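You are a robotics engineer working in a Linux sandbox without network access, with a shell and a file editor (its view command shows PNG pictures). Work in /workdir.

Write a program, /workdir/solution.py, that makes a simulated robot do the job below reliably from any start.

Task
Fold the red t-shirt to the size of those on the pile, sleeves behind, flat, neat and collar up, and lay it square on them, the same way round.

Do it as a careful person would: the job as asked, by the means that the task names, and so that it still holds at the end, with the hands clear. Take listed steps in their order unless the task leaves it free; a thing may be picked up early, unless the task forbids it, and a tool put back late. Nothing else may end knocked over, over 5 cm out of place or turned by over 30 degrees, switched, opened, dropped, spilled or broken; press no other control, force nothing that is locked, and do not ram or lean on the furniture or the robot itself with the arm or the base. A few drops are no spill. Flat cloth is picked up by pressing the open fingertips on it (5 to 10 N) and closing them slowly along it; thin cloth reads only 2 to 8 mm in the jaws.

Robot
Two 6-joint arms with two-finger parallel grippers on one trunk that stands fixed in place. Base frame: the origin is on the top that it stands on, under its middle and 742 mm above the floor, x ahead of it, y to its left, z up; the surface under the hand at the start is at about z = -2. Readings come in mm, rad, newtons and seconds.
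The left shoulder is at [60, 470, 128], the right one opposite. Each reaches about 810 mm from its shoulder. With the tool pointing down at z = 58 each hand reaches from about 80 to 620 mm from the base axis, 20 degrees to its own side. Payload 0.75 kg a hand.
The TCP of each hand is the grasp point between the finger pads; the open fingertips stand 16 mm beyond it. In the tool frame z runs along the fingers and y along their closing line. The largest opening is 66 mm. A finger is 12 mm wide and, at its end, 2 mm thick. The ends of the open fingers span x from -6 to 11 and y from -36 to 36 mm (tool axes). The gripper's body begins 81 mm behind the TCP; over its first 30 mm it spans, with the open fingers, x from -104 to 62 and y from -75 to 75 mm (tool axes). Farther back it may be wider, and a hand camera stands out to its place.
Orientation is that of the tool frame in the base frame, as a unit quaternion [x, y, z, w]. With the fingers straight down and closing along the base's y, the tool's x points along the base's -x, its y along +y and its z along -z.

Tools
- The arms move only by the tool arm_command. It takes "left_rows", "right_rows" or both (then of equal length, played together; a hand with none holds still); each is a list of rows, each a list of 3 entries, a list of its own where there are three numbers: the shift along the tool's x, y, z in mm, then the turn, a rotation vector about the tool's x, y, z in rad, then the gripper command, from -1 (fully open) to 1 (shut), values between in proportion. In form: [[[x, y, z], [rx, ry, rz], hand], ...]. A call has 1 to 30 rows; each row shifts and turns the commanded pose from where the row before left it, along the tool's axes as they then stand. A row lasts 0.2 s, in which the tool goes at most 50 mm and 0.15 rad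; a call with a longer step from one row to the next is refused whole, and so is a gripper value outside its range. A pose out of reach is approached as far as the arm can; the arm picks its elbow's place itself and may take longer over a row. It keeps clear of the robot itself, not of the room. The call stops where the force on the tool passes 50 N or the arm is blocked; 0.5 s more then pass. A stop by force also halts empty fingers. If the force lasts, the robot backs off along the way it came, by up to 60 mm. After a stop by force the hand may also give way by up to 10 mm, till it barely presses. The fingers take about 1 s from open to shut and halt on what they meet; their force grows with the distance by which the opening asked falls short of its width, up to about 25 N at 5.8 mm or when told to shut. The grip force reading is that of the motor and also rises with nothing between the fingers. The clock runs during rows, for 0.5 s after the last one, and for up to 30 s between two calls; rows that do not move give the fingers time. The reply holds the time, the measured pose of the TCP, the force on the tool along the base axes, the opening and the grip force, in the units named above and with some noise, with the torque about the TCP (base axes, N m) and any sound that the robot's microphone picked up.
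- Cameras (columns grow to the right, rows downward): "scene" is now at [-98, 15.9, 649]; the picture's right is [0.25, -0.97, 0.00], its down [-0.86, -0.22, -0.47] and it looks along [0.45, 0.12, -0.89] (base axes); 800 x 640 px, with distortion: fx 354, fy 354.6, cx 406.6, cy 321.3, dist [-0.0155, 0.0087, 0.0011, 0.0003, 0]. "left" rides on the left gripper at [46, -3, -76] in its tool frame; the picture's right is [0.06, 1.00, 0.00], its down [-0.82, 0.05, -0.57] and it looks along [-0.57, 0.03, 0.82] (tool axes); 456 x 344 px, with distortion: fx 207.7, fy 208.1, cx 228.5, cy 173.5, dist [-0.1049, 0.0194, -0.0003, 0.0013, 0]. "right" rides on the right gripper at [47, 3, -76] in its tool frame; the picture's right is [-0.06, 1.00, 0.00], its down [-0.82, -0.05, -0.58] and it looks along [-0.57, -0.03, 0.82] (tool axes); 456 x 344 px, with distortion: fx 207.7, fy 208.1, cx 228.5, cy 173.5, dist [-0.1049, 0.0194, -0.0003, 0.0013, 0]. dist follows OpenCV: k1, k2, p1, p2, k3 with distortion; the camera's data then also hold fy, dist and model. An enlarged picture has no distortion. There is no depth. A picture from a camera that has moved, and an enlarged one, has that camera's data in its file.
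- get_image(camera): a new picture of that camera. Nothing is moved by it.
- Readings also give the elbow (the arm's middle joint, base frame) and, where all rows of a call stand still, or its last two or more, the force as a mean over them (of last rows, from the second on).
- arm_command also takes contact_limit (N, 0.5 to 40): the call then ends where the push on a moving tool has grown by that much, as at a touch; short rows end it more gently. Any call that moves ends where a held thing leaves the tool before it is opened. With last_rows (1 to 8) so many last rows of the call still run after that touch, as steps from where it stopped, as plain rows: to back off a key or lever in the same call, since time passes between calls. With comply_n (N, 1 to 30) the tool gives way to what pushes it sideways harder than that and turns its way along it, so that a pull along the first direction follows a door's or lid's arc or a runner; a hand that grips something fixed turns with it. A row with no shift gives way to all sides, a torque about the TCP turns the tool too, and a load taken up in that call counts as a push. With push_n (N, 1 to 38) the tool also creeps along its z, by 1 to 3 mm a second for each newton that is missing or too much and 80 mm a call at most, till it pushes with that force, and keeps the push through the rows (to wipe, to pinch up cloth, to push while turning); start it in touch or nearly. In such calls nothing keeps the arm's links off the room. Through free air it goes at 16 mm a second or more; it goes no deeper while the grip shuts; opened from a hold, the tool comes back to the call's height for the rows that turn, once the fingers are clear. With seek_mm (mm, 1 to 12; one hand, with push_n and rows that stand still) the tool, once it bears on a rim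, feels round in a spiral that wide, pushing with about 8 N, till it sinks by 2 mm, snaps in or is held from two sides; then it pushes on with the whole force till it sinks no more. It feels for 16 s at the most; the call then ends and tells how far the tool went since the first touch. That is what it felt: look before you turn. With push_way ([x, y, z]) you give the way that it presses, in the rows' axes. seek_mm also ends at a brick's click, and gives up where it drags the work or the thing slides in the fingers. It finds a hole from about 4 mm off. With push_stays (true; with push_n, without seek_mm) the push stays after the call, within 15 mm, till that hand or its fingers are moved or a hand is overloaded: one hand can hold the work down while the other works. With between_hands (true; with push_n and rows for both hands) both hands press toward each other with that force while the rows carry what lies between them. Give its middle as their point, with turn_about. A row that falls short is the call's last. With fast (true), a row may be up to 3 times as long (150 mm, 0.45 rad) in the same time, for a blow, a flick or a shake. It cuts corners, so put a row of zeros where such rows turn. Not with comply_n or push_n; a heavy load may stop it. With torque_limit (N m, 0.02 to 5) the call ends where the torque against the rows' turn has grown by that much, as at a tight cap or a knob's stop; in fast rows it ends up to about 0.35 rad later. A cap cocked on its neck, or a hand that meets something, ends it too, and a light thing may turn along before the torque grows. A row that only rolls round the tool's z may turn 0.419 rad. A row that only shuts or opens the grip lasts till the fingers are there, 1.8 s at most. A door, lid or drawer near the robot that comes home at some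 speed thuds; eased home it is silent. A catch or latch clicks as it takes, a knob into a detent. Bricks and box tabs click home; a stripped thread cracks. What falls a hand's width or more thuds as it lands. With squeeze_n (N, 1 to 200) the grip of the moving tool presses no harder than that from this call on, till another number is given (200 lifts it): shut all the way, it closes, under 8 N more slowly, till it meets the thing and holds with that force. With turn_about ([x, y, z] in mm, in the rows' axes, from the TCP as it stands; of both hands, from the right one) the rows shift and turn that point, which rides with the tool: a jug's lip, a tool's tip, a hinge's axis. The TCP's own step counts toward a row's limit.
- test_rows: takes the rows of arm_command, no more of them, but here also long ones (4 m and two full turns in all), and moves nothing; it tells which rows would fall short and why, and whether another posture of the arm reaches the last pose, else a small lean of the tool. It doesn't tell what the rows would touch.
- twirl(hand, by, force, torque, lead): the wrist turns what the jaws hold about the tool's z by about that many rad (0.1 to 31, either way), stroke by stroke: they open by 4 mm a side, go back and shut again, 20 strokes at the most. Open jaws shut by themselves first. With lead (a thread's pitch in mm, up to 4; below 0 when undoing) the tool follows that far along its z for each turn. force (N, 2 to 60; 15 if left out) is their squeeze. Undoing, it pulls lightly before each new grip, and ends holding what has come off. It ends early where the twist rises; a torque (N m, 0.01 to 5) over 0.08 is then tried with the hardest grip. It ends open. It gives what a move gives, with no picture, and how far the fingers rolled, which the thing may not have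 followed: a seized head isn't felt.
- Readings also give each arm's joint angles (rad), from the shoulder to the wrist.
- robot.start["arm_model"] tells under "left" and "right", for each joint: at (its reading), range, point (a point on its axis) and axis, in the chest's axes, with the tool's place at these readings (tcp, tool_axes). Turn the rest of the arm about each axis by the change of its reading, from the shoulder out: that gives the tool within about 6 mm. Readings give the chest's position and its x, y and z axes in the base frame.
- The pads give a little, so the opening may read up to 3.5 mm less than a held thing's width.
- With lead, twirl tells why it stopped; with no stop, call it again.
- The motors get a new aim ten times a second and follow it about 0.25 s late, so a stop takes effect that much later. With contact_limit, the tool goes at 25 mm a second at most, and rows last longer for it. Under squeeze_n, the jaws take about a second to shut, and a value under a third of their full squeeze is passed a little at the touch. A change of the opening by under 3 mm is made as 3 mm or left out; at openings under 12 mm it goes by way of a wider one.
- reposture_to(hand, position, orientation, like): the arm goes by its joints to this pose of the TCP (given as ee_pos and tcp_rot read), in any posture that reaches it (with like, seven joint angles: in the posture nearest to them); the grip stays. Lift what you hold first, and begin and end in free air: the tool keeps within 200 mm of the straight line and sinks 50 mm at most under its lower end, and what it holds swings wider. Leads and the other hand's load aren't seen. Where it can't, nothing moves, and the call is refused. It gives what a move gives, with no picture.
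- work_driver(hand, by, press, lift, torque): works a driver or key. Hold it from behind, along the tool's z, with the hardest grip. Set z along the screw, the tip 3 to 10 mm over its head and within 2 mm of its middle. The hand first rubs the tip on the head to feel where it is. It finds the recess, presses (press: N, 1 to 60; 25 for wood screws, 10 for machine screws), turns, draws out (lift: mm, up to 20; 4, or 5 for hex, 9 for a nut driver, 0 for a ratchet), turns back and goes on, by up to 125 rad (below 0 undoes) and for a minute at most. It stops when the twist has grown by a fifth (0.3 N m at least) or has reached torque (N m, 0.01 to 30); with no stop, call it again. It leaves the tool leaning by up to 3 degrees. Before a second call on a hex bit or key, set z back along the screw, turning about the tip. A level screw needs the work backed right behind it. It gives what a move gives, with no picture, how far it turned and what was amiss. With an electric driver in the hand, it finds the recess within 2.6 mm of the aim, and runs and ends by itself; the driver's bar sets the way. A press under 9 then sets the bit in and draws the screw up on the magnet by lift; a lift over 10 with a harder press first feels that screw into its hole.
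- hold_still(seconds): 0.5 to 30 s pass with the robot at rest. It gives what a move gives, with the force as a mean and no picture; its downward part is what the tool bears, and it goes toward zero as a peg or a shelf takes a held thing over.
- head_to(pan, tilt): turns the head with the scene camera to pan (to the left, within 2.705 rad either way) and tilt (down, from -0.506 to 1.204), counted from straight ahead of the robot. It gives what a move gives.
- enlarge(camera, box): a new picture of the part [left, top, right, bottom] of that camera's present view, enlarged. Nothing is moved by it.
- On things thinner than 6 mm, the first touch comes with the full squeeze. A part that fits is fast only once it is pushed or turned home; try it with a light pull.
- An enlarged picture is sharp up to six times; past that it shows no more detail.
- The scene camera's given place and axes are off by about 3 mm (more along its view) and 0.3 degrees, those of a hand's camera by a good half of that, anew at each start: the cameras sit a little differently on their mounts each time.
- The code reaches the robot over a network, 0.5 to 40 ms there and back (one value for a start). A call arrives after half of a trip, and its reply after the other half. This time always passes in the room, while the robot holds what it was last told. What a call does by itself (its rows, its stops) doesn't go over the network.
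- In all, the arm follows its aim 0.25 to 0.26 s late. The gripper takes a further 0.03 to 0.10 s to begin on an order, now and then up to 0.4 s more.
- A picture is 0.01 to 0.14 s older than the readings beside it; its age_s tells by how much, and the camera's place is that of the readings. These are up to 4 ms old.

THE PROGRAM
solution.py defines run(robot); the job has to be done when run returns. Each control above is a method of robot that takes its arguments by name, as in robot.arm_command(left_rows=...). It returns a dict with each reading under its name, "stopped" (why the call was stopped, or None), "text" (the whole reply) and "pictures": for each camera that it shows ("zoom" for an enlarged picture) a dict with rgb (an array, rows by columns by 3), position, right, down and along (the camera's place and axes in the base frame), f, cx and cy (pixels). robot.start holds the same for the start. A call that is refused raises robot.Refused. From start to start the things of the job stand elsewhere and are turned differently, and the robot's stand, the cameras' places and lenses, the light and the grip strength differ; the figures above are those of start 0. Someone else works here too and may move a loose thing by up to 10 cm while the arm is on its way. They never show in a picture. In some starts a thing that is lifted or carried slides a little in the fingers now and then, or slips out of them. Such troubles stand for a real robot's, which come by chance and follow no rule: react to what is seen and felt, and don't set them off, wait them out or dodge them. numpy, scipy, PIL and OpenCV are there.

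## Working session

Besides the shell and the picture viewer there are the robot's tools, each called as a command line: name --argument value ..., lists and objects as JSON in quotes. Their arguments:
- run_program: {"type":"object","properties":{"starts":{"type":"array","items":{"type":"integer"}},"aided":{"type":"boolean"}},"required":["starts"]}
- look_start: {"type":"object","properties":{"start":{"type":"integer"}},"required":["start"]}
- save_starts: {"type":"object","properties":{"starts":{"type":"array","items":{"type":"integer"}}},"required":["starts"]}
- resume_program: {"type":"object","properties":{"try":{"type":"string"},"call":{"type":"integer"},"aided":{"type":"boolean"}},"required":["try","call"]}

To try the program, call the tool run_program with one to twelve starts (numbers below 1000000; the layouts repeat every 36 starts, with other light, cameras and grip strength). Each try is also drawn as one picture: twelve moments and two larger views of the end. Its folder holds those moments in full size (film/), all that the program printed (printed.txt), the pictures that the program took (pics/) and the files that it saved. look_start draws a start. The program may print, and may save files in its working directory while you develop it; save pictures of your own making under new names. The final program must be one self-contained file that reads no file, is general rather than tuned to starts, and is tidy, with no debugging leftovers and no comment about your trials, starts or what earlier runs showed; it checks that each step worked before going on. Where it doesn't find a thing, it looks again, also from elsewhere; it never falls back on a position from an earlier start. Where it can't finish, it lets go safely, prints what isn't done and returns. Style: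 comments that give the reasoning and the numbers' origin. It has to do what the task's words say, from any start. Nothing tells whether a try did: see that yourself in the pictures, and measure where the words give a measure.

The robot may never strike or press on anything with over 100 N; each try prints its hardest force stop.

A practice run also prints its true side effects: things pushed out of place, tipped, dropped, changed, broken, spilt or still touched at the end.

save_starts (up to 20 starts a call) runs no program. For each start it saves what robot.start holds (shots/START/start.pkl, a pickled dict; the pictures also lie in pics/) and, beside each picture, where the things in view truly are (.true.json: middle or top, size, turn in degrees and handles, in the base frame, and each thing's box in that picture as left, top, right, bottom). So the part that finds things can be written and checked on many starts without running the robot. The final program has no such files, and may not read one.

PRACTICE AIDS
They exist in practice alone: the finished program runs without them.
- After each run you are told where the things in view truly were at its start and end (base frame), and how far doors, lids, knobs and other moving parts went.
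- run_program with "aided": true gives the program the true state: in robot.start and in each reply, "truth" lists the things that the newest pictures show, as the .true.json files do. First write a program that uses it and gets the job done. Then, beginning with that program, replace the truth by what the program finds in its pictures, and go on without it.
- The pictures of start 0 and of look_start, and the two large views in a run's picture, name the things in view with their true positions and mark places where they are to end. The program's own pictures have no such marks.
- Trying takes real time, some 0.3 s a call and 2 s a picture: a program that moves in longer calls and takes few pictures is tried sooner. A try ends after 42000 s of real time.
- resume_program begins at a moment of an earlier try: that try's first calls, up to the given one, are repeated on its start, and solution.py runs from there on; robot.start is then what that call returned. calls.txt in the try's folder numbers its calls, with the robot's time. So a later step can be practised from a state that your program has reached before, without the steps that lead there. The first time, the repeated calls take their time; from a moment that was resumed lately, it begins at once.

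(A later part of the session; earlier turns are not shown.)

```bash
cd /workdir && sed -n 1,420p src/d_job.py
```

```text
# ------------------------------------------------------------------ room on the table

FAR_LIMIT = 615             # the room's wall may stand just beyond this x
ROBOT_FEET = np.concatenate([grid(-50 - 50j, 50 + 50j, 10).ravel(),         # the camera's mast
                             grid(-100 + 360j, 170 + 600j, 10).ravel(),     # the arms' base plates
                             grid(-100 - 600j, 170 - 360j, 10).ravel()])


def crowding(obstacles, places, margin=25):
    """How badly `places` come within `margin` of the obstacles (a cKDTree)."""
    gap = obstacles.query(xy(places), distance_upper_bound=margin)[0]
    return np.sum((1 - np.minimum(gap, margin) / margin) ** 2)


def choose_workplace(obstacles):
    """Where to lay the halved shirt: the frame in the middle of its fold, pointing to its collar."""
    shape = mirrored(np.array([157j, 30 + 200j, 115 + 240j, 215 + 160j]), 10)

    def cost(frame):
        return (30 * crowding(obstacles, frame.at(shape), 30) + abs(frame.origin - (200 + 100j))
                + 100 * abs(np.angle(frame.axis) + 0.3))

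    return min((Frame(origin, turn(angle)) for origin in grid(170 + 40j, 220 + 240j, 10).ravel()
                for angle in np.arange(-0.6, 0.06, 0.1)), key=cost)


def choose_landing(obstacles, span):
    """Where to end a lay of the half-open shirt: the frame between two hands `span` apart."""
    shape = mirrored(np.array([35 + 1j * (span / 2 + 45), -50 + 1j * (span / 2 + 45), -130 + 180j, -320 + 165j]), 10)

    def cost(frame):
        return (30 * crowding(obstacles, frame.at(shape), 30) + abs(frame.origin.real - 520)
                + 0.3 * abs(frame.origin.imag - 60) + 150 * abs(np.angle(frame.axis)))

    return min((Frame(origin, turn(angle)) for origin in grid(440 - 40j, 530 + 200j, 10).ravel()
                for angle in np.arange(-0.3, 0.31, 0.1)), key=cost)


# ------------------------------------------------------------------ the job

GAZES = [(0.15, 0.95), (-0.35, 0.95), (0.6, 0.95), (0.0, 1.2)]      # the first takes in the whole top
HANG_Z = 470                # the shirt, 430 long, hangs free from here
MOST_LAYS = 10


class Job:
    def __init__(self, robot):
        self.robot = robot
        self.arms = Arms(robot)
        self.gaze = None
        self.laid_at = []       # where the hands last let go of the hanging shirt

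    # ---- looking

    def picture(self, camera):
        return Picture(self.robot.get_image(camera=camera)["pictures"][camera])

    def close_up(self, overview, places, height):
        pixels = overview.pixels(xyz(places, TABLE_Z + height))
        size = overview.red.shape[::-1]
        box = np.r_[np.maximum(pixels.min(axis=0) - 20, 0), np.minimum(pixels.max(axis=0) + 20, size)]
        return Picture(self.robot.enlarge(camera="scene", box=box.astype(int).tolist())["pictures"]["zoom"])

    def search(self, name, find):
        """Look round till `find` finds its thing in a picture. Returns both."""
        for gaze in GAZES:
            if gaze != self.gaze:
                self.robot.head_to(pan=gaze[0], tilt=gaze[1])
                self.gaze = gaze
            picture = self.picture("scene")
            found = find(picture)
            if found is not None:
                return picture, found
        raise Failed(f"{name} is nowhere to be seen")

    def see_shirt(self, height=3):
        """The shirt's outline, taking its edge to lie `height` above the table, and the picture it is from."""
        overview, rough = self.search("the red t-shirt", lambda picture: picture.shirt(height))
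        picture = self.close_up(overview, rough.points, height)
        return picture.shirt(height) or rough, picture

    def see_pile(self):
        overview, rough = self.search("the pile", find_pile)
        return find_pile(self.close_up(overview, rough.filled(30), PILE_HEIGHT)) or rough

    def survey(self):
        """Note what stands on the table."""
        self.park()
        picture, pile = self.search("the pile", find_pile)
        self.obstacles = cKDTree(xy(np.r_[pile.filled(12), find_tub(picture), ROBOT_FEET]))

    def park(self, hands=HANDS, aside=470):
        """Take the hands out of the camera's view of the table."""
        ways = {}
        for hand in hands:
            now, place = self.arms.aim[hand], complex(250, SIDE[hand] * aside)
            ways[hand] = [carrying(hand, place, 230, easy_facing(hand, place, now.facing), now.opening)]
        self.arms.move(ways)
        for hand in hands:
            self.arms.settle(hand)

    # ---- pinching

    def sight(self, hand, grip, outline, floor):
        """How far the grip's place lies, for this hand, from where the scene camera saw it; None if unseen.

        The hand's readings and the scene camera are each up to 1 cm off, but the hand's own camera
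        is true to its fingers. So the edge that it sees is matched to the outline.
        """
        edge = self.picture(hand).shirt_edge(floor - TABLE_Z + outline.height) - grip.place
        edge = np.unique(np.round(edge[np.abs(edge) < 100] / 2) * 2)
        weights = np.exp(-(np.abs(edge) / 55) ** 2)
        if weights.sum() < 8:
            return None
        match = outline.fit(edge, Frame(grip.place, 1), weights, spread=(12, 0.05, 0.04))
        agreeing = np.average(outline.distance(match.at(edge)) < 6 + outline.height / 3, weights=weights)
        return match.own(grip.place) if agreeing > 0.5 and abs(match.own(grip.place)) < 35 else None

    def pinch(self, grips, outline):
        """Pinch the shirt's edge with one hand or both."""
        arms, poses = self.arms, plan_pinch(grips)
        if poses is None:
            raise Failed("the shirt's edge is out of reach")
        hover = 27 + outline.height
        arms.approach({hand: pose.moved(up=hover) for hand, pose in poses.items()})
        shifts = {hand: self.sight(hand, grip, outline, TABLE_Z) for hand, grip in grips.items()}
        if None in shifts.values():
            raise Failed("the shirt no longer lies as it was seen")
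        empty = list(grips)
        for deeper in (0, 4, 8):
            goals = {hand: poses[hand].moved(shifts[hand] - deeper * grips[hand].outward, hover - 10,
                                             opening=grips[hand].opening + 2 * deeper) for hand in empty}
            arms.move({hand: [goal] for hand, goal in goals.items()})
            arms.touch_down(empty)
            arms.move({hand: [arms.pressed(hand).moved(up=-deeper / 3)] for hand in empty})
            self.correct({hand: goal.place - shifts[hand] for hand, goal in goals.items()}, grips, outline, shifts)
            arms.move({hand: [arms.aim[hand].moved(opening=0)] for hand in empty}, squeeze_n=24)
            empty = [hand for hand in empty if not arms.holds(hand)]
            if not empty:
                return shifts
            arms.move({hand: [goals[hand].moved(opening=0), goals[hand]] for hand in empty})
        raise Failed("the fingers did not get hold of the cloth")

    def correct(self, wanted, grips, outline, shifts):
        """With the fingertips down their height is certain: look again, and set them down anew if they are off."""
        arms = self.arms
        for _ in range(2):
            ways = {}
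            for hand, place in wanted.items():
                now, aim = arms.read(hand), arms.aim[hand]
                shift = self.sight(hand, grips[hand], outline, now.z - 11 * np.sin(now.lean) - outline.height / 3)
                shifts[hand] = shifts[hand] if shift is None else shift
                error = place + shifts[hand] - now.place
                own = error / grips[hand].outward
                if abs(own.real) > 4 or abs(own.imag) > 6:
                    lifted = aim._replace(z=now.z + 20 + outline.height)
                    ways[hand] = [lifted, lifted.moved(error), aim.moved(error)]
            if not ways:
                return
            arms.move(ways, step=[46, 10, 14])
            wanted = {hand: wanted[hand] for hand in ways}

    def release(self, hands, wipe=None, opening=26):
        """Open, stroke the pinched edge flat in the direction `wipe`, and draw back."""
        ways = {}
        for hand in hands:
            opened = self.arms.aim[hand].moved(opening=opening)
            wiped = opened.moved(wipe[hand] if wipe else 0)
            ways[hand] = [opened, wiped, withdrawn(hand, wiped, 80)]
        self.arms.move(ways, step=[20, 14, 40])

    def let_go(self):
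        """After a mishap: lower what is still held, trailing it so that it stays spread, and clear the hands."""
        arms = self.arms
        holding = [hand for hand in HANDS if arms.holds(hand)]
        empty = [hand for hand in HANDS if hand not in holding]
        if empty:
            self.release(empty)
            self.park(empty)
        if holding:
            middle = np.mean([arms.aim[hand].place for hand in holding])
            high = min(arms.aim[hand].z for hand in holding) > 150
            shift = choose_landing(self.obstacles, 300).origin - 30 - middle if high else 0
            arms.move({hand: [carrying(hand, arms.aim[hand].place + part * shift, z,
                                       easy_facing(hand, arms.aim[hand].place + shift, arms.aim[hand].facing))
                              for part, z in ((0.4, arms.aim[hand].z), (1, TABLE_Z + 35))] for hand in holding})
            self.release(holding)
            self.park(holding)

    # ---- spreading the shirt out

    def spread(self):
        """Lift the shirt and lay it down till its lower half lies flat, hem toward the robot."""
        for _ in range(MOST_LAYS):
            outline, picture = self.see_shirt()
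            hem = find_square_end(outline, 170)
            if hem and hem.ahead.real > 0.7 and free_length(outline, hem) > 195:
                return outline, hem
            try:
                self.lay_by_corners(picture.shirt(7) or outline, find_chest(picture))
            except Failed as trouble:
                print("Starting over:", trouble)
                self.let_go()
        raise Failed("the shirt would not lie flat")

    def lay_by_corners(self, outline, chest):
        """Hanging from both cuffs, the shirt falls open. They lie to either side of the chest; where
        that doesn't show, two corners far apart are mostly cuffs or hem corners, and bring out the others."""
        def worth(pair):
            (a, _, bend_a), (b, _, bend_b) = pair
            again = len(self.laid_at) and all(np.abs(self.laid_at - corner).min() < 70 for corner in (a, b))
            if chest:
                return abs(chest.own(a).imag - chest.own(b).imag) + 0.4 * sum(min(chest.own(c).real, 0) for c in (a, b))
            return abs(a - b) + 40 * (min(bend_a, 1.6) + min(bend_b, 1.6)) - 300 * again

        free = [corner for corner in outline.corners() if self.obstacles.query(xy(corner[0] - 12 * corner[1]))[0] > 7]
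        for pair in sorted(combinations(free, 2), key=worth, reverse=True):
            grips = share_out([Grip(place - 10 * out, out, 38, 0.7) for place, out, _ in pair])
            if plan_pinch(grips):
                break
        else:
            raise Failed("no two corners of the shirt are in reach")
        self.pinch(grips, outline)
        hanger = Hanger(self.arms, choose_landing(self.obstacles, 400))
        above = Frame(270 + 1j * hanger.end.origin.imag, 1)
        hanger.lift(above)
        for _ in range(5):
            slack = self.slack()
            if slack < 4 or hanger.span >= 470:
                break
            hanger.span = min(hanger.span + min(slack, 110), 470)
            hanger.go([(above, HANG_Z)], step=25)
        hanger.lay(choose_landing(self.obstacles, hanger.span))
        self.laid_at = np.array([self.arms.aim[hand].place for hand in HANDS])
        self.release(HANDS, opening=36)
        self.park()

    def slack(self):
        """How much longer the sagging top edge of the hanging shirt is than the way between the hands."""
        left, right = (self.arms.read(hand) for hand in HANDS)
        span, parts, drops = abs(right.place - left.place), np.linspace(0.15, 0.85, 15), np.arange(0, 220, 3)
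        picture = self.picture("scene")
        places = left.place + parts * (right.place - left.place)
        cloth = picture.sample(picture.red | picture.yellow, places[:, None], (left.z + right.z) / 2 - TABLE_Z - drops)
        sag = drops[cloth.argmax(axis=1)]
        return np.sort(np.hypot(parts * span, sag) + np.hypot((1 - parts) * span, sag))[-2] - span

    # ---- folding

    def halve(self, outline, hem, goal):
        """Lift the shirt at its sides, half way up, and lay it down toward the robot: the hem goes under the collar."""
        grips, length = {}, min(self.most, free_length(outline, hem) - 12)
        print("D", round(length), round(free_length(outline, hem)))
        for hand in HANDS:
            across = 1j * SIDE[hand] * hem.ahead
            grips[hand] = Grip(outline.edge(hem.at(length) + HEM.imag * across, across) - 5 * across, across, 30, 0.2)
        self.pinch(grips, outline)
        hanger = Hanger(self.arms, goal)
        hanger.go([(Frame(hanger.start.at(-20), hanger.start.axis), 150)], step=35)
        hanger.span = max(hanger.span, 2 * HEM.imag - 36)
        hanger.go([(Frame(goal.at(320), goal.axis), 290)], step=35)
        hanger.go([(Frame(goal.at(ahead), goal.axis), TABLE_Z + z) for ahead, z in self.slope], step=35)
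        self.release(HANDS, wipe={hand: 10j * SIDE[hand] * goal.ahead for hand in HANDS}, opening=30)
        self.park()

    def take_crease(self, outline, half, side, offset):
        """Pinch both ends of the line on which one side is to be folded back."""
        line = half.at(110 + 1j * side * offset)
        ends = [Grip(outline.edge(line + 100 * way, way) - bite * way, way, 38, 0.25)
                for way, bite in ((half.ahead, 8), (-half.ahead, 3))]
        choices = [dict(zip(HANDS, order)) for order in (ends, ends[::-1])]
        grips = min((grips for grips in choices if plan_pinch(grips)),
                    key=lambda grips: max(pose.lean for pose in plan_pinch(grips).values()))
        return self.pinch(grips, outline), 1 if grips["left"] is ends[0] else -1

    def lay_folded(self, goal, side, left_end, path, top):
        """`goal` is the middle of the packet, pointing to its collar."""
        def station(across, z):
            return Frame(goal.at(1j * side * across), -1j * left_end * goal.axis), top + z

        hanger = Hanger(self.arms, station(*path[-1])[0])
        inward = -1j * side * 1j * left_end * hanger.start.axis
        hanger.span += 4
        hanger.go([(Frame(hanger.start.origin + by * inward, hanger.start.axis), z) for by, z in ((20, 110), (70, 260))], step=35)
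        hanger.go([station(*path[0])], step=35)
        self.glance(hanger)
        hanger.go([station(*point) for point in path[1:4]], step=25)
        self.glance(hanger)
        hanger.go([station(*point) for point in path[4:]], step=25)
        self.release(HANDS, wipe={hand: 10 * SIDE[hand] * left_end * goal.ahead for hand in HANDS}, opening=34)
        self.park()

    def glance(self, hanger):
        pass

    # ---- putting it on the pile

    def stack(self, shirt):
        """Turn the packet over onto the pile. A pile beyond the left hand's reach is slid nearer and back."""
        home = pile = self.see_pile()
        outline, _ = self.see_shirt(16)
        for _ in range(4):
            if in_reach(pile, PILE_REACH + 15):
                break
            self.shove(pile, way_nearer(pile, outline))
            pile = self.see_pile()
        self.turn_onto(pile, shirt)
        top = self.see_top(pile)
        goal = top.frame.origin + home.frame.origin - pile.frame.origin
        for _ in range(4):
            if abs(goal - top.frame.origin) < 25:
                break
            self.shove(top, goal - top.frame.origin)
            top = self.see_top(top)

    def see_top(self, below):
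        return fit_box(self.see_shirt(PILE_HEIGHT + 16)[0], below.frame.axis)

    def shove(self, box, way):
        """Slide the pile by `way`: open fingertips push its foot, in line with its middle."""
        hand, pose, way, part = plan_push(box, way)
        if not part:
            raise Failed("the pile is out of reach")
        self.arms.approach({hand: pose})
        self.arms.touch_down([hand])
        low = self.arms.aim[hand]._replace(z=max(self.arms.read(hand).z, TABLE_Z) + 6)
        back = low.moved(part * way - 25 * unit(way), 10)
        self.arms.move({hand: [low, low.moved(part * way), back, withdrawn(hand, back, 140)]}, step=[20, 20, 30, 46])
        self.park([hand], 600)


def plan_push(box, way):
    """(hand, first pose, the fingertips' way, the part of it in reach) for sliding a box by `way`.

    The hand leans, so that only its tips touch, at the foot of the pile and clear of the upper shirts.
    """
    side = max((1, -1, 1j, -1j), key=lambda side: dot(side * box.frame.axis, way))
    inward, gap = side * box.frame.axis, 32
    slant = unit(way) / dot(unit(way), inward)
    start = box.frame.origin - ((box.length if side.real else box.width) / 2 + gap) * slant
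    way += (gap + 10) * slant       # the soft pile gives by about 1 cm before it slides
    parts, plans = np.linspace(0, 1, 11), []
    for lean, hand in product((0.55, 0.3), HANDS[::-1]):
        roll = np.abs(np.angle(inward / (start + parts * way - 120 * inward - SHOULDER[hand]))).max()
        pose = Pose(start, TABLE_Z + 30, orientation(inward if roll < 2.5 else -inward, lean * inward), FULL_OPENING)
        within = np.cumprod([reachable(hand, pose.moved(part * way)) for part in parts])
        plans.append((hand, pose, way, (parts * within).max()))
    return max(plans, key=lambda plan: plan[3])


PILE_REACH = 735            # from the left shoulder, with the hand leaning by 45 degrees


def in_reach(pile, reach):
    return abs(pile.frame.at(pile.length / 2 - 12 + 65j) - SHOULDER["left"]) < reach


def way_nearer(pile, packet):
    """The shortest slide, about square to one of its sides, that brings the pile into both hands' reach."""
    obstacles = cKDTree(xy(np.r_[packet.points, ROBOT_FEET]))
    ways = [(length * (1 + angle ** 2 + 0.3 * abs(side.real)), length * side * pile.frame.axis * turn(angle))
            for length in range(30, 500, 10) for side in (1, -1, 1j, -1j) for angle in np.linspace(-0.6, 0.6, 9)]
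    for _, way in sorted(ways, key=lambda way: way[0]):
        moved = pile._replace(frame=Frame(pile.frame.origin + way, pile.frame.axis))
        if (in_reach(moved, PILE_REACH - 15) and not crowding(obstacles, moved.filled(), 35)
                and plan_push(pile, way)[3] == 1):
            return way
    raise Failed("there is no room to slide the pile nearer")


def share_out(grips):
    """Of two grips, the one farther left goes to the left hand."""
    return dict(zip(HANDS, sorted(grips, key=lambda grip: -grip.place.imag)))


def easy_facing(hand, place, facing):
    """`facing`, or the nearest to it that keeps the wrist's roll well within its range."""
    away = unit(place - SHOULDER[hand])
    return away * turn(np.clip(np.angle(facing / away), -1.35, 1.35))


class Hanger:
    """Both hands carrying the cloth by two corners, as one rigid bar. `end` is where they will let go."""

    def __init__(self, arms, end):
        self.arms, self.end = arms, end
        left, right = (arms.read(hand).place for hand in HANDS)
        self.span = abs(left - right)
        self.start = Frame((left + right) / 2, -1j * unit(left - right))
        self.facing = {}
        for hand in HANDS:
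            facing = arms.aim[hand].facing / self.start.axis * end.axis
            self.facing[hand] = easy_facing(hand, self.place(hand, end), facing) / end.axis

    def place(self, hand, frame):
        return frame.at(0.5j * SIDE[hand] * self.span)

    def go(self, stations, step=46):
        poses = [carrying_both([self.place(hand, frame) for hand in HANDS], z,
                               [self.facing[hand] * frame.axis for hand in HANDS]) for frame, z in stations]
        self.arms.move(dict(zip(HANDS, zip(*poses))), step=step)
        if not all(self.arms.holds(hand) for hand in HANDS):
            raise Failed("the cloth slipped out of the fingers")

    def lift(self, above):
        """Straight up at first, so that nothing is dragged; then up to the full height."""
        places, facings = zip(*((self.arms.read(hand).place, self.arms.aim[hand].facing) for hand in HANDS))
        places = np.array(places) + 0.05 * (np.mean(places) - places)
        self.arms.move({hand: [pose] for hand, pose in zip(HANDS, carrying_both(places, 130, facings))})
        half_way = Frame((self.start.origin + above.origin) / 2, unit(self.start.axis + above.axis))
        self.go([(half_way, 320), (above, HANG_Z)])

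    def lay(self, end):
        """Go forward a little faster than down: the cloth then lays itself out under the hands."""
        run = next(back for back in range(470, 0, -10) if end.at(-back).real > 70
                   and abs(self.place("left", end) - back * end.axis - SHOULDER["left"]) > 145)
        self.go([(Frame(end.at(-part * run), end.axis), 10 + part * 385) for part in np.linspace(1, 0, 7)])
```

```bash
cd /workdir && cat src/z_dev.py exp/e2.py dev/sum.sh dev/last.sh dev/mont.py; cat dev/mock.py; ls runs | tail -30
```

```text
# ================= DEV ONLY =================
import os, sys, time, pickle, traceback
from PIL import Image
START = int(os.getcwd().split('start')[-1]) if 'start' in os.getcwd() else -1
T0 = time.time(); D = {'n': 0, 'truth': [], 'raw': None, 'view': None, 'h': 0}
def c2(z): return f"({z.real:.0f},{z.imag:.0f})"
class Spy:
    def __init__(s, rb): s.rb = rb; s.start = rb.start; s.Refused = rb.Refused; s.calls = 0
    def __getattr__(s, name):
        f = getattr(s.rb, name)
        def g(**kw):
            r = f(**kw); s.calls += 1
            if r.get('pictures'):
                D['raw'] = list(r['pictures'].values())[0]
                if kw.get('camera') == 'scene': D['truth'] = r.get('truth') or []
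            if name == 'arm_command':
                st = [x.name for x in traceback.extract_stack()[:-1] if x.name not in ('move', 'play', 'g', 'w')][-2:]
                hs = [h for h in HANDS if h + '_rows' in kw]
                ex = [l.replace('approached as far as the arm can', '')[:170] for l in r['text'].split('\n') if 'reach' in l or 'sound' in l or 'short' in l]
                sp = (r['stopped'] or '').replace('the force on the tool changed by as much as was asked', 'touch').split(';')[0]
                print(f"#{s.calls} [{time.time()-T0:.0f} {r['time']:.1f}] {'/'.join(st)} n{len(kw[hs[0]+'_rows'])}", *[f"| {h[0]} {np.round(np.array(r[h+'_ee_pos'])+16*Rotation.from_quat(r[h+'_tcp_rot']).as_matrix()[:,2]).astype(int)} F{np.round(r[h+'_contact_force']).astype(int)} o{r[h+'_opening']}" for h in hs], sp, ex or '')
            return r
        return g
def topv(raw, x0, x1, y0, y1, z, s=1.):
    p = Picture(raw); X, Y = np.meshgrid(np.arange(x1, x0, -s), np.arange(y1, y0, -s), indexing='ij')
    P = (np.stack([X, Y, np.full(X.shape, z)], -1) - p.position) @ p.axes.T; x, y = P[..., 0] / P[..., 2], P[..., 1] / P[..., 2]
    r2 = x * x + y * y; k = 1 + p.distortion[0] * r2 + p.distortion[1] * r2 * r2
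    return cv2.remap(raw['rgb'], (p.lens[0, 0] * x * k + p.lens[0, 2]).astype(np.float32), (p.lens[1, 1] * y * k + p.lens[1, 2]).astype(np.float32), cv2.INTER_LINEAR)
def wrap(cls, name):
    def deco(fn):
        old = getattr(cls, name)
        def w(*a, **k): return fn(old, *a, **k)
        setattr(cls, name, w); return fn
    return deco
def red_truth(): return next((t for t in D['truth'] if t['name'] == 'red t-shirt'), None)
@wrap(Job, 'see_shirt')
def _(old, s, height=3):
    o, p = old(s, height); D['n'] += 1; t = red_truth(); n = f"t{D['n']:02d}"
    pickle.dump((D['raw'], t, D['truth']), open(n + '.pkl', 'wb'))
    lo = complex(o.points.real.min(), o.points.imag.min()); hi = complex(o.points.real.max(), o.points.imag.max()); m = (lo + hi) / 2
    R = 300 if max((hi - lo).real, (hi - lo).imag) > 310 else 175; sc = R / 250
    x1, y1 = m.real + R, m.imag + R; tv = topv(D['raw'], x1 - 2 * R + .01, x1, y1 - 2 * R + .01, y1, TABLE_Z + height, sc).copy()
    P = lambda z: (int((y1 - z.imag) / sc), int((x1 - z.real) / sc))
    for x in range(0, 700, 100): cv2.putText(tv, f'-{x}', (0, P(x + 0j)[1] + 4), 0, .4, (0, 160, 255))
    for y in range(-700, 700, 100): cv2.putText(tv, f'|{y}', (P(y * 1j)[0] - 2, 495), 0, .4, (0, 160, 255))
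    if t and 'own_corners' in t:
        for i, c in enumerate(t['own_corners'] + [t['neck']]): q = P(complex(*c[:2])); cv2.circle(tv, q, 3, (0, 0, 255), -1); cv2.putText(tv, str(i), q, 0, .5, (0, 0, 255))
    D['view'] = (n, tv, P); Image.fromarray(tv).save(n + '.png')
    print('LOOK', n, f'call {s.robot.calls} area {o.area/1000:.0f}', t and {k: (np.array(v).astype(int).tolist() if k != 'lies_open' else v) for k, v in t.items() if k not in ('name', 'box', 'corners')})
    return o, p
@wrap(Job, 'pinch')
def _(old, s, grips, outline, *a, **k):
    n, tv, P = D['view']; poses = plan_pinch(grips)
    for h, g in grips.items():
        cv2.line(tv, P(g.place - g.outward * g.opening / 2), P(g.place + g.outward * g.opening / 2), (0, 255, 0) if h == 'left' else (0, 255, 255), 2)
        print('PINCH', h, c2(g.place), f'out {np.degrees(np.angle(g.outward)):.0f}', poses and f'facing {np.degrees(np.angle(poses[h].facing)):.0f} lean {poses[h].lean:.2f}')
    Image.fromarray(tv).save(n + '.png')
    return old(s, grips, outline, *a, **k)
@wrap(Job, 'sight')
def _(old, s, hand, grip, outline, floor):
    r = old(s, hand, grip, outline, floor); D['h'] += 1; now = s.arms.read(hand)
    print('  sight', hand, f"h{D['h']:02d}", r is not None and c2(r), f'floor {floor:.0f}')
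    x1, y1 = grip.place.real + 75, grip.place.imag + 75; tv = topv(D['raw'], x1 - 149.9, x1, y1 - 149.9, y1, floor + outline.height, .6).copy()
    P = lambda z: (int((y1 - z.imag) / .6), int((x1 - z.real) / .6))
    for q in outline.points + (r or 0): cv2.circle(tv, P(q), 1, (0, 0, 255) if r is not None else (255, 0, 255), -1)
    cv2.circle(tv, P(grip.place + (r or 0)), 3, (0, 255, 0), -1); cv2.circle(tv, P(now.place), 3, (255, 255, 0), -1)
    Image.fromarray(tv).save(f"h{D['h']:02d}.png"); return r
@wrap(Job, 'slack')
def _(old, s):
    r = old(s); print(f"  slack {r:.0f} span {abs(s.arms.read('left').place-s.arms.read('right').place):.0f}"); return r
@wrap(Job, 'glance')
def _(old, s, hanger):
    m = np.mean([s.arms.aim[h].place for h in HANDS]); z = s.arms.aim['left'].z; D['g'] = D.get('g', 0) + 1
    s.close_up(s.picture('scene'), m + np.array([200j, -200j, 130, -130] * 2), np.repeat([z + 20, 0], 4)); Image.fromarray(D['raw']['rgb']).save(f"t{D['n']:02d}_g{D['g']}.png")
    t = red_truth(); print('  glance', t and np.array(t['own_corners'] + [t['neck']]).astype(int).tolist())
@wrap(Job, 'see_pile')
def _(old, s):
    b = old(s); print('PILE', c2(b.frame.origin), f'{np.degrees(np.angle(b.frame.axis)):.0f} {b.length:.0f}x{b.width:.0f}', [(t['name'][7:12], t['centre']) for t in D['truth'] if 'folded' in t['name']]); return b
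@wrap(Job, 'see_top')
def _(old, s, below):
    b = old(s, below); print('TOP', c2(b.frame.origin), f'{np.degrees(np.angle(b.frame.axis)):.0f} {b.length:.0f}x{b.width:.0f}', [(t['name'][7:12], t['centre']) for t in D['truth'] if 'folded' in t['name']]); return b
_run = run
def run(robot):
    sys.stdout = open('log.txt', 'w', buffering=1)
    try: (globals().get('experiment') or _run)(Spy(robot))
    except Exception: traceback.print_exc(file=sys.stdout)
MOST_LAYS = 5
PATHS = [[(60,360),(50,330),(-30,240),(-90,175),(0,95),(88,24)],
         [(90,350),(10,230),(-70,205),(-95,165),(-15,70),(75,35),(88,24)]]
SLOPES = [[(320,250),(190,120),(75,16),(0,6)], [(320,250),(160,125),(0,6)], [(320,200),(200,110),(100,45),(0,10)]]
def experiment(robot):
    job = Job(robot); job.survey()
    k = STARTS.index(START) if START in STARTS else 0
    job.slope = SLOPES[k % 3]; job.most = 228; print('slope', k % 3, 'path', k // 6)
    outline, hem = job.spread()
    goal = choose_workplace(job.obstacles); print('HEM', hem, 'GOAL', goal)
    t = red_truth(); print('corners', t and [c2(hem.own(complex(*q[:2]))) for q in t['own_corners'][:2]])
    job.halve(outline, hem, goal)
    outline, picture = job.see_shirt(7)
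    half = outline.fit(resample([25+157j,157j,-157j,25-157j],6), goal, spread=(30,.2,.03)); half = Frame(half.origin, half.ahead)
    t = red_truth(); print('HALF', c2(goal.own(half.origin)), t and [c2(half.own(complex(*q[:2]))) for q in t['own_corners']+[t['neck']]])
    side = 1
    try: _, left_end = job.take_crease(outline, half, side, 85)
    except ValueError: side = -side; _, left_end = job.take_crease(outline, half, side, 85)
    print('side', side, 'grip', [job.arms.read(h).opening for h in HANDS])
    mid = Frame(half.at(110), half.axis)
    job.lay_folded(mid, side, left_end, PATHS[k // 6], TABLE_Z)
    outline, _ = job.see_shirt(16); b = fit_box(outline, mid.axis); print('BOX', c2(mid.own(b.frame.origin)), round(b.length), round(b.width))
STARTS = [1, 2, 3, 4, 5, 6, 8, 10, 18, 20, 24, 31]
#!/bin/bash
for d in $(ls -d /workdir/runs/$1_start* | sort -V); do echo "=== ${d##*/}"; grep -vE "^(#|LOOK|PINCH|  sight|  slack|  glance|HEM|MID|    |  File|Traceback)" $d/log.txt | sed 's/Frame(origin=.*j)) //; s/approached as far as the arm can//' | cut -c1-${2:-150} | uniq; done
#!/bin/bash
# last.sh RUN N cols width : the last N top views of every start
F=""; for d in $(ls -d /workdir/runs/$1_start* | sort -V); do F="$F $(ls $d/t??.png | tail -$2)"; done; python3 /workdir/dev/mont.py $3 $4 $F
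import sys,glob,os
from PIL import Image, ImageDraw
def mont(files,out,cols=3,w=600):
    ims=[Image.open(f).convert('RGB') for f in files]
    h=max(int(w*i.height/i.width) for i in ims); h=min(h,int(w*1.0))
    rows=(len(ims)+cols-1)//cols
    W=Image.new('RGB',(cols*w,rows*h))
    for k,(f,i) in enumerate(zip(files,ims)):
        s=min(w/i.width,h/i.height); i=i.resize((int(i.width*s),int(i.height*s)),Image.LANCZOS)
        ImageDraw.Draw(i).text((3,3),'/'.join(f.split('/')[-3:]).replace('pics/','').replace('runs/','')[:-4],fill=(255,255,0),stroke_width=1,stroke_fill=(0,0,0))
        W.paste(i,((k%cols)*w,(k//cols)*h))
    W.save(out)
if __name__=='__main__':
    cols,w=int(sys.argv[1]),int(sys.argv[2])
    fs=[f for f in sys.argv[3:] if 'pics/000_' not in f]
    mont(fs,'/workdir/v/m.png',cols,w); print(len(fs))
"""kinematic mock: python3 dev/mock.py START..  (runs solution.py in /tmp/mock/000_startN)"""
import sys,os,json,glob,pickle,numpy as np,cv2
sys.path.insert(0,'/workdir/dev')
from scipy.spatial.transform import Rotation as Rot
import lib
class Mock:
    class Refused(Exception): pass
    def __init__(s,n,G):
        s.G=G; s.start=pickle.load(open(f'/workdir/shots/{n%36}/start.pkl','rb')); s.t=0
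        s.p={h:np.array(s.start[h+'_ee_pos'],float) for h in lib.SH}; s.R={h:Rot.from_quat(s.start[h+'_tcp_rot']).as_matrix() for h in lib.SH}; s.g={h:-1 for h in lib.SH}
        pic=G['Picture'](s.start['pictures']['scene']); s.pile=G['find_pile'](pic); s.tub=G['find_tub'](pic); s.m=s.ras(pic.shirt(5).points); s.head=(0,1); s.k=0; s.src={}; s.top=0; s.onpile=False
    def px(s,z): z=np.asarray(z); return np.round(np.c_[(z.imag+900)/2,(z.real+300)/2]).astype(np.int32)
    def ras(s,z): return cv2.fillPoly(np.zeros((600,900),np.uint8),[s.px(z)],1)
    def tip(s,h): return s.p[h]+16*s.R[h][:,2]
    def meas(s,h): return s.p[h]+[0,0,max(0,-2-s.tip(h)[2])]
    def rep(s,stopped=None,**k):
        r=dict(stopped=stopped,text='',time=s.t,pictures={})
        for h in lib.SH: r.update({h+'_ee_pos':s.meas(h),h+'_tcp_rot':Rot.from_matrix(s.R[h]).as_quat(),h+'_contact_force':[0,0,0],h+'_opening':round(max(2.,33*(1-s.g[h])),1),h+'_grip_force':0})
        r.update(k); return r
    def hold_still(s,seconds): s.t+=seconds; return s.rep()
    def head_to(s,pan,tilt): s.head=(pan,tilt); s.t+=1; return s.rep()
    def warp(s,f):
        Z=np.add.outer(np.arange(600)*2-300,1j*(np.arange(900)*2-900)); q=f(Z); return cv2.remap(s.m,((q.imag+900)/2).astype(np.float32),((q.real+300)/2).astype(np.float32),0),Z
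    def released(s,hs):
        G=s.G; P={h:complex(*s.tip(h)[:2]) for h in hs}; mid=np.mean(list(P.values()))
        if s.top>400 and len(hs)==2:
            ax=-1j*G['unit'](P['left']-P['right']); s.k+=1
            if s.k==1: sh=np.array([10+130j,-200+190j,-330+0j,-220-190j,0-120j])
            elif s.k==2: sh=G['mirrored'](np.array([10+230j,-40+230j,-80+157j,-300+157j]),5)
            else: sh=G['mirrored'](np.r_[9,G['HALF_SHIRT']],3)-395
            s.m=s.ras(mid+ax*sh)
        elif s.top>330 and len(hs)==2:
            ax=G['unit'](P['left']-P['right']); ax*=np.sign(ax.real); sd=np.sign(G['dot'](mid-s.high,1j*ax))
            s.m=s.ras(mid+ax*(np.array([-108+90j,108+90j,108-90j,-108-90j])-85j*sd)); s.onpile=abs(mid-s.pile.frame.origin)<120
        elif s.top>240 and len(hs)==2:
            ax=-1j*G['unit'](P['left']-P['right']); s.m=s.ras(mid+ax*G['mirrored'](np.array([-8+157j,40+157j,30+198j,110+243j,165+157j,200+157j,200+80j,218+51j]),4))
        s.top=0
    def arm_command(s,contact_limit=None,**k):
        hs=[h for h in lib.SH if h+'_rows' in k]; N=len(k[hs[0]+'_rows']); assert 1<=N<=30 and all(len(k[h+'_rows'])==N for h in hs); s.t+=.5
        for i in range(N):
            s.t+=.2; rel=[]; stop=None
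            for h in hs:
                d,rv,g=k[h+'_rows'][i]; f=3 if k.get('fast') else 1; assert np.linalg.norm(d)<=50*f and np.linalg.norm(rv)<=.15*f and -1<=g<=1,(d,rv,g)
                old=s.tip(h); s.p[h]=s.p[h]+s.R[h]@d; s.R[h]=s.R[h]@Rot.from_rotvec(rv).as_matrix(); t=s.tip(h)
                if g==1 and s.g[h]<1: s.src[h]=complex(*t[:2]); s.t+=1
                if g<1 and s.g[h]==1: rel.append(h); s.t+=.5
                if g==1: s.top=max(s.top,t[2])
                if g==1 and t[2]>150: s.high=np.mean([complex(*s.tip(q)[:2]) for q in lib.SH])
                s.g[h]=g; q=lib.ik(h,s.p[h],s.R[h])
                if q is None or q[4]>2.2 or abs(q[3])>3 or abs(q[5])>3.05 : print('MOCK unreachable',h,t.round(),q)
                o=s.pile.frame.own(complex(*t[:2]))
                if t[2]<12 and abs(o.real)<100 and abs(o.imag)<82:
                    dz=complex(*(t-old)[:2]); s.pile=s.pile._replace(frame=s.pile.frame._replace(origin=s.pile.frame.origin+dz))
                    if s.onpile: s.m=s.warp(lambda Z:Z-dz)[0]
                if contact_limit and t[2]<-4 and not stop: stop=f"stopped in row {i+1} ({h} hand): the force on the tool changed by as much as was asked; x"
            B=[s.tip(h)+s.G['BODY']@s.R[h].T for h in lib.SH]; gap=np.linalg.norm(B[0][:,None]-B[1],axis=2).min()
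            if gap<75: print('MOCK hands near',gap.round())
            if rel: s.released(rel)
            if stop:
                for h in hs: s.p[h]=s.meas(h)
                return s.rep(stop)
        return s.rep()
    def cam(s,c):
        if c=='scene':
            p,t=s.head; al=np.array([np.cos(p)*np.cos(t),np.sin(p)*np.cos(t),-np.sin(t)]); r=np.array([np.sin(p),-np.cos(p),0])
            return dict(position=np.array([-98.,10,649]),right=r,down=np.cross(al,r),along=al,f=354.,cx=400.,cy=320.),(800,640)
        R=s.R[c]; return dict(position=s.meas(c)+R@[46,0,-76],right=R@[0,1,0],down=R@[-.82,0,-.572],along=R@[-.572,0,.82],f=208.,cx=228.,cy=172.),(456,344)
    def render(s,c,size):
        u,v=np.meshgrid(np.arange(size[0]),np.arange(size[1])); d=((u-c['cx'])/c['f'])[...,None]*c['right']+((v-c['cy'])/c['f'])[...,None]*c['down']+c['along']
        im=np.zeros(d.shape,np.uint8)+np.uint8([200,195,180]); F=s.pile.frame; k=complex(s.pile.length,s.pile.width)/2
        tub=cv2.fillConvexPoly(np.zeros((600,900),np.uint8),cv2.convexHull(s.px(s.tub)),1); tub=cv2.erode(tub,np.ones((21,21)))
        for m,z,col in((tub,-4,(80,140,200)),(tub,66,(80,140,200)),(s.ras(F.at(np.array([k,k.conjugate(),-k,-k.conjugate()]))),22,(90,140,85)),(s.ras(F.at(np.array([50+40j,62+40j,62-40j,50-40j]))),32,(60,100,55)),(s.m,52 if s.onpile else 0,(190,70,50))):
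            P=c['position']+d*((z-c['position'][2])/np.minimum(d[...,2:],-1e-3)); im[cv2.remap(m,((P[...,1]+900)/2).astype(np.float32),((P[...,0]+300)/2).astype(np.float32),0)>0]=col
        return dict(c,rgb=im)
    def get_image(s,camera): return s.rep(pictures={camera:s.render(*s.cam(camera))})
    def enlarge(s,camera,box):
        c,size=s.cam(camera); z=min(size[0]/(box[2]-box[0]),size[1]/(box[3]-box[1]))
        c.update(f=c['f']*z,cx=(c['cx']-(box[0]+box[2])/2)*z+400,cy=(c['cy']-(box[1]+box[3])/2)*z+320); return s.rep(pictures={'zoom':s.render(c,(800,640))})
out=sys.stdout
for n in map(int,sys.argv[1:]):
    d=f'/tmp/mock/000_start{n}'; os.system(f'rm -rf {d}; mkdir -p {d}'); os.chdir(d); G={}; exec(compile(open('/workdir/solution.py').read(),'solution.py','exec'),G)
    m=Mock(n,G); G['run'](m); sys.stdout.flush(); sys.stdout=out; print(n,'sim time',round(m.t),flush=True)
    os.system("test -f log.txt && grep -v -E '^(#|LOOK|PINCH|PILE|TOP|  sight|  slack)' log.txt | uniq | head -30")
027_start7
027_start8
027_start9
028_start0
028_start1
028_start13
028_start14
028_start18
028_start2
028_start24
028_start31
028_start5
028_start7
028_start8
028_start9
029_start0
029_start1
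029_start3
030_start1
030_start10
030_start18
030_start2
030_start20
030_start24
030_start3
030_start31
030_start4
030_start5
030_start6
030_start8
```

View /workdir/start0/pics/000_scene.png

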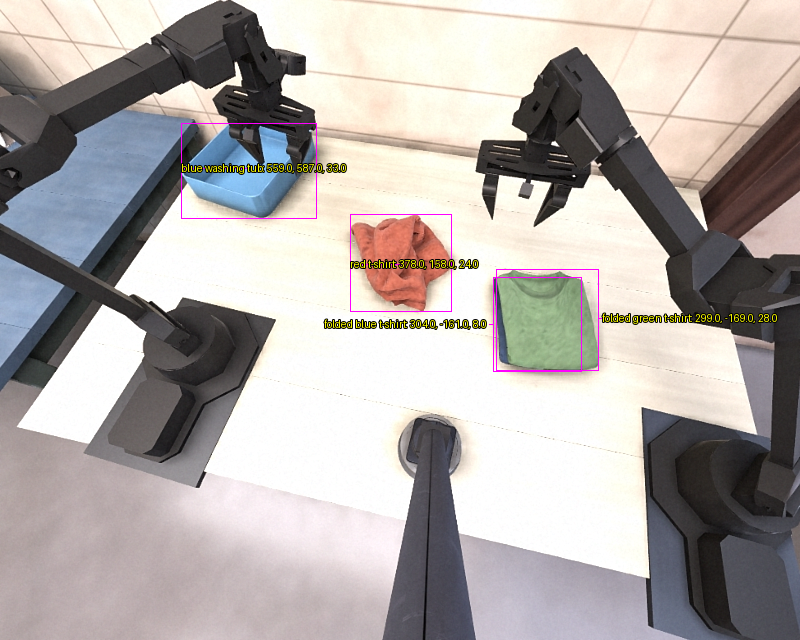

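```bash
cd /workdir && bash dev/sum.sh 030 200; ls runs/030_start20 runs/030_start18; python3 dev/mont.py 4 400 runs/030_start20/t0[3-9]*.png runs/030_start18/t0[3-9]*.png
```

```text
=== 030_start1
slope 0 path 0
corners ['(8,144)', '(1,-144)']
D 225 237
HALF (24,8) ['(199,184)', '(200,-82)', '(-36,-151)', '(95,186)', '(178,-30)']
side 1 grip [2.5, 2.0]
BOX (11,5) 251 229
=== 030_start2
slope 1 path 0
corners ['(5,143)', '(0,-140)']
D 228 245
HALF (-24,11) ['(154,154)', '(197,-141)', '(103,-202)', '(114,219)', '(220,-4)']
side 1 grip [2.5, 3.6]
BOX (-21,4) 248 268
=== 030_start3
slope 2 path 0
corners ['(3,151)', '(-5,-155)']
D 218 230
HALF (-10,-2) ['(185,147)', '(192,-155)', '(132,-173)', '(116,180)', '(206,-15)']
side 1 grip [2.2, 3.3]
BOX (-13,-2) 238 228
=== 030_start4
slope 0 path 0
corners ['(6,151)', '(-1,-158)']
D 224 236
HALF (6,7) ['(157,230)', '(216,-34)', '(8,-136)', '(115,174)', '(190,-8)']
side 1 grip [2.8, 3.2]
BOX (19,12) 238 238
=== 030_start5
slope 1 path 0
corners ['(7,160)', '(-2,-146)']
D 228 245
HALF (-26,1) ['(192,161)', '(190,-152)', '(120,-153)', '(111,176)', '(220,-6)']
side 1 grip [2.2, 3.4]
BOX (-19,7) 258 227
=== 030_start6
slope 2 path 0
corners ['(8,158)', '(-1,-137)']
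D 228 245
HALF (-18,-1) ['(203,160)', '(210,-141)', '(24,-156)', '(129,225)', '(185,-24)']
side 1 grip [1.7, 3.2]
BOX (-6,-11) 222 235
=== 030_start8
slope 0 path 1
corners ['(6,159)', '(0,-138)']
D 228 244
HALF (37,10) ['(171,204)', '(59,-36)', '(-55,-126)', '(92,181)', '(168,-31)']
side 1 grip [3.2, 3.7]
BOX (8,6) 249 226
=== 030_start10
slope 1 path 1
Starting over: stopped in row 5 (right hand): the held thing left the tool; the commanded pose is now the measured one
<run_path>.Failed: the shirt would not lie flat
=== 030_start18
slope 2 path 1
corners ['(4,148)', '(10,-146)']
D 220 232
HALF (-9,0) ['(195,144)', '(194,-153)', '(123,-165)', '(111,164)', '(208,-2)']
side 1 grip [2.3, 3.6]
BOX (-6,15) 248 185
=== 030_start20
slope 0 path 1
corners ['(9,151)', '(6,-140)']
D 226 238
HALF (-26,5) ['(198,154)', '(201,-156)', '(125,-180)', '(137,205)', '(228,-6)']
side 1 grip [3.1, 2.1]
BOX (13,14) 216 230
=== 030_start24
slope 1 path 1
corners ['(27,155)', '(9,-151)']
D 209 221
HALF (37,5) ['(179,73)', '(154,-137)', '(24,-149)', '(-45,136)', '(151,-27)']
side 1 grip [2.6, 1.7]
BOX (-7,28) 299 172
=== 030_start31
slope 2 path 1
corners ['(5,162)', '(1,-148)']
D 228 242
HALF (-19,-6) ['(198,158)', '(194,-152)', '(142,-205)', '(84,183)', '(182,45)']
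side 1 grip [3.4, 2.5]
BOX (7,-1) 212 195
runs/030_start18:
calls.txt
film
film.png
h01.png
h02.png
h03.png
h04.png
h05.png
h06.png
h07.png
h08.png
h09.png
h10.png
h11.png
h12.png
h13.png
h14.png
h15.png
h16.png
h17.png
h18.png
h19.png
h20.png
h21.png
h22.png
log.txt
pics
printed.txt
solution.py
t01.pkl
t01.png
t02.pkl
t02.png
t03.pkl
t03.png
t04.pkl
t04.png
t04_g1.png
t04_g2.png
t05.pkl
t05.png

runs/030_start20:
calls.txt
film
film.png
h01.png
h02.png
h03.png
h04.png
h05.png
h06.png
h07.png
h08.png
h09.png
h10.png
h11.png
h12.png
h13.png
h14.png
h15.png
h16.png
h17.png
h18.png
h19.png
h20.png
log.txt
pics
printed.txt
solution.py
t01.pkl
t01.png
t02.pkl
t02.png
t03.pkl
t03.png
t04.pkl
t04.png
t04_g1.png
t04_g2.png
t05.pkl
t05.png
10
```

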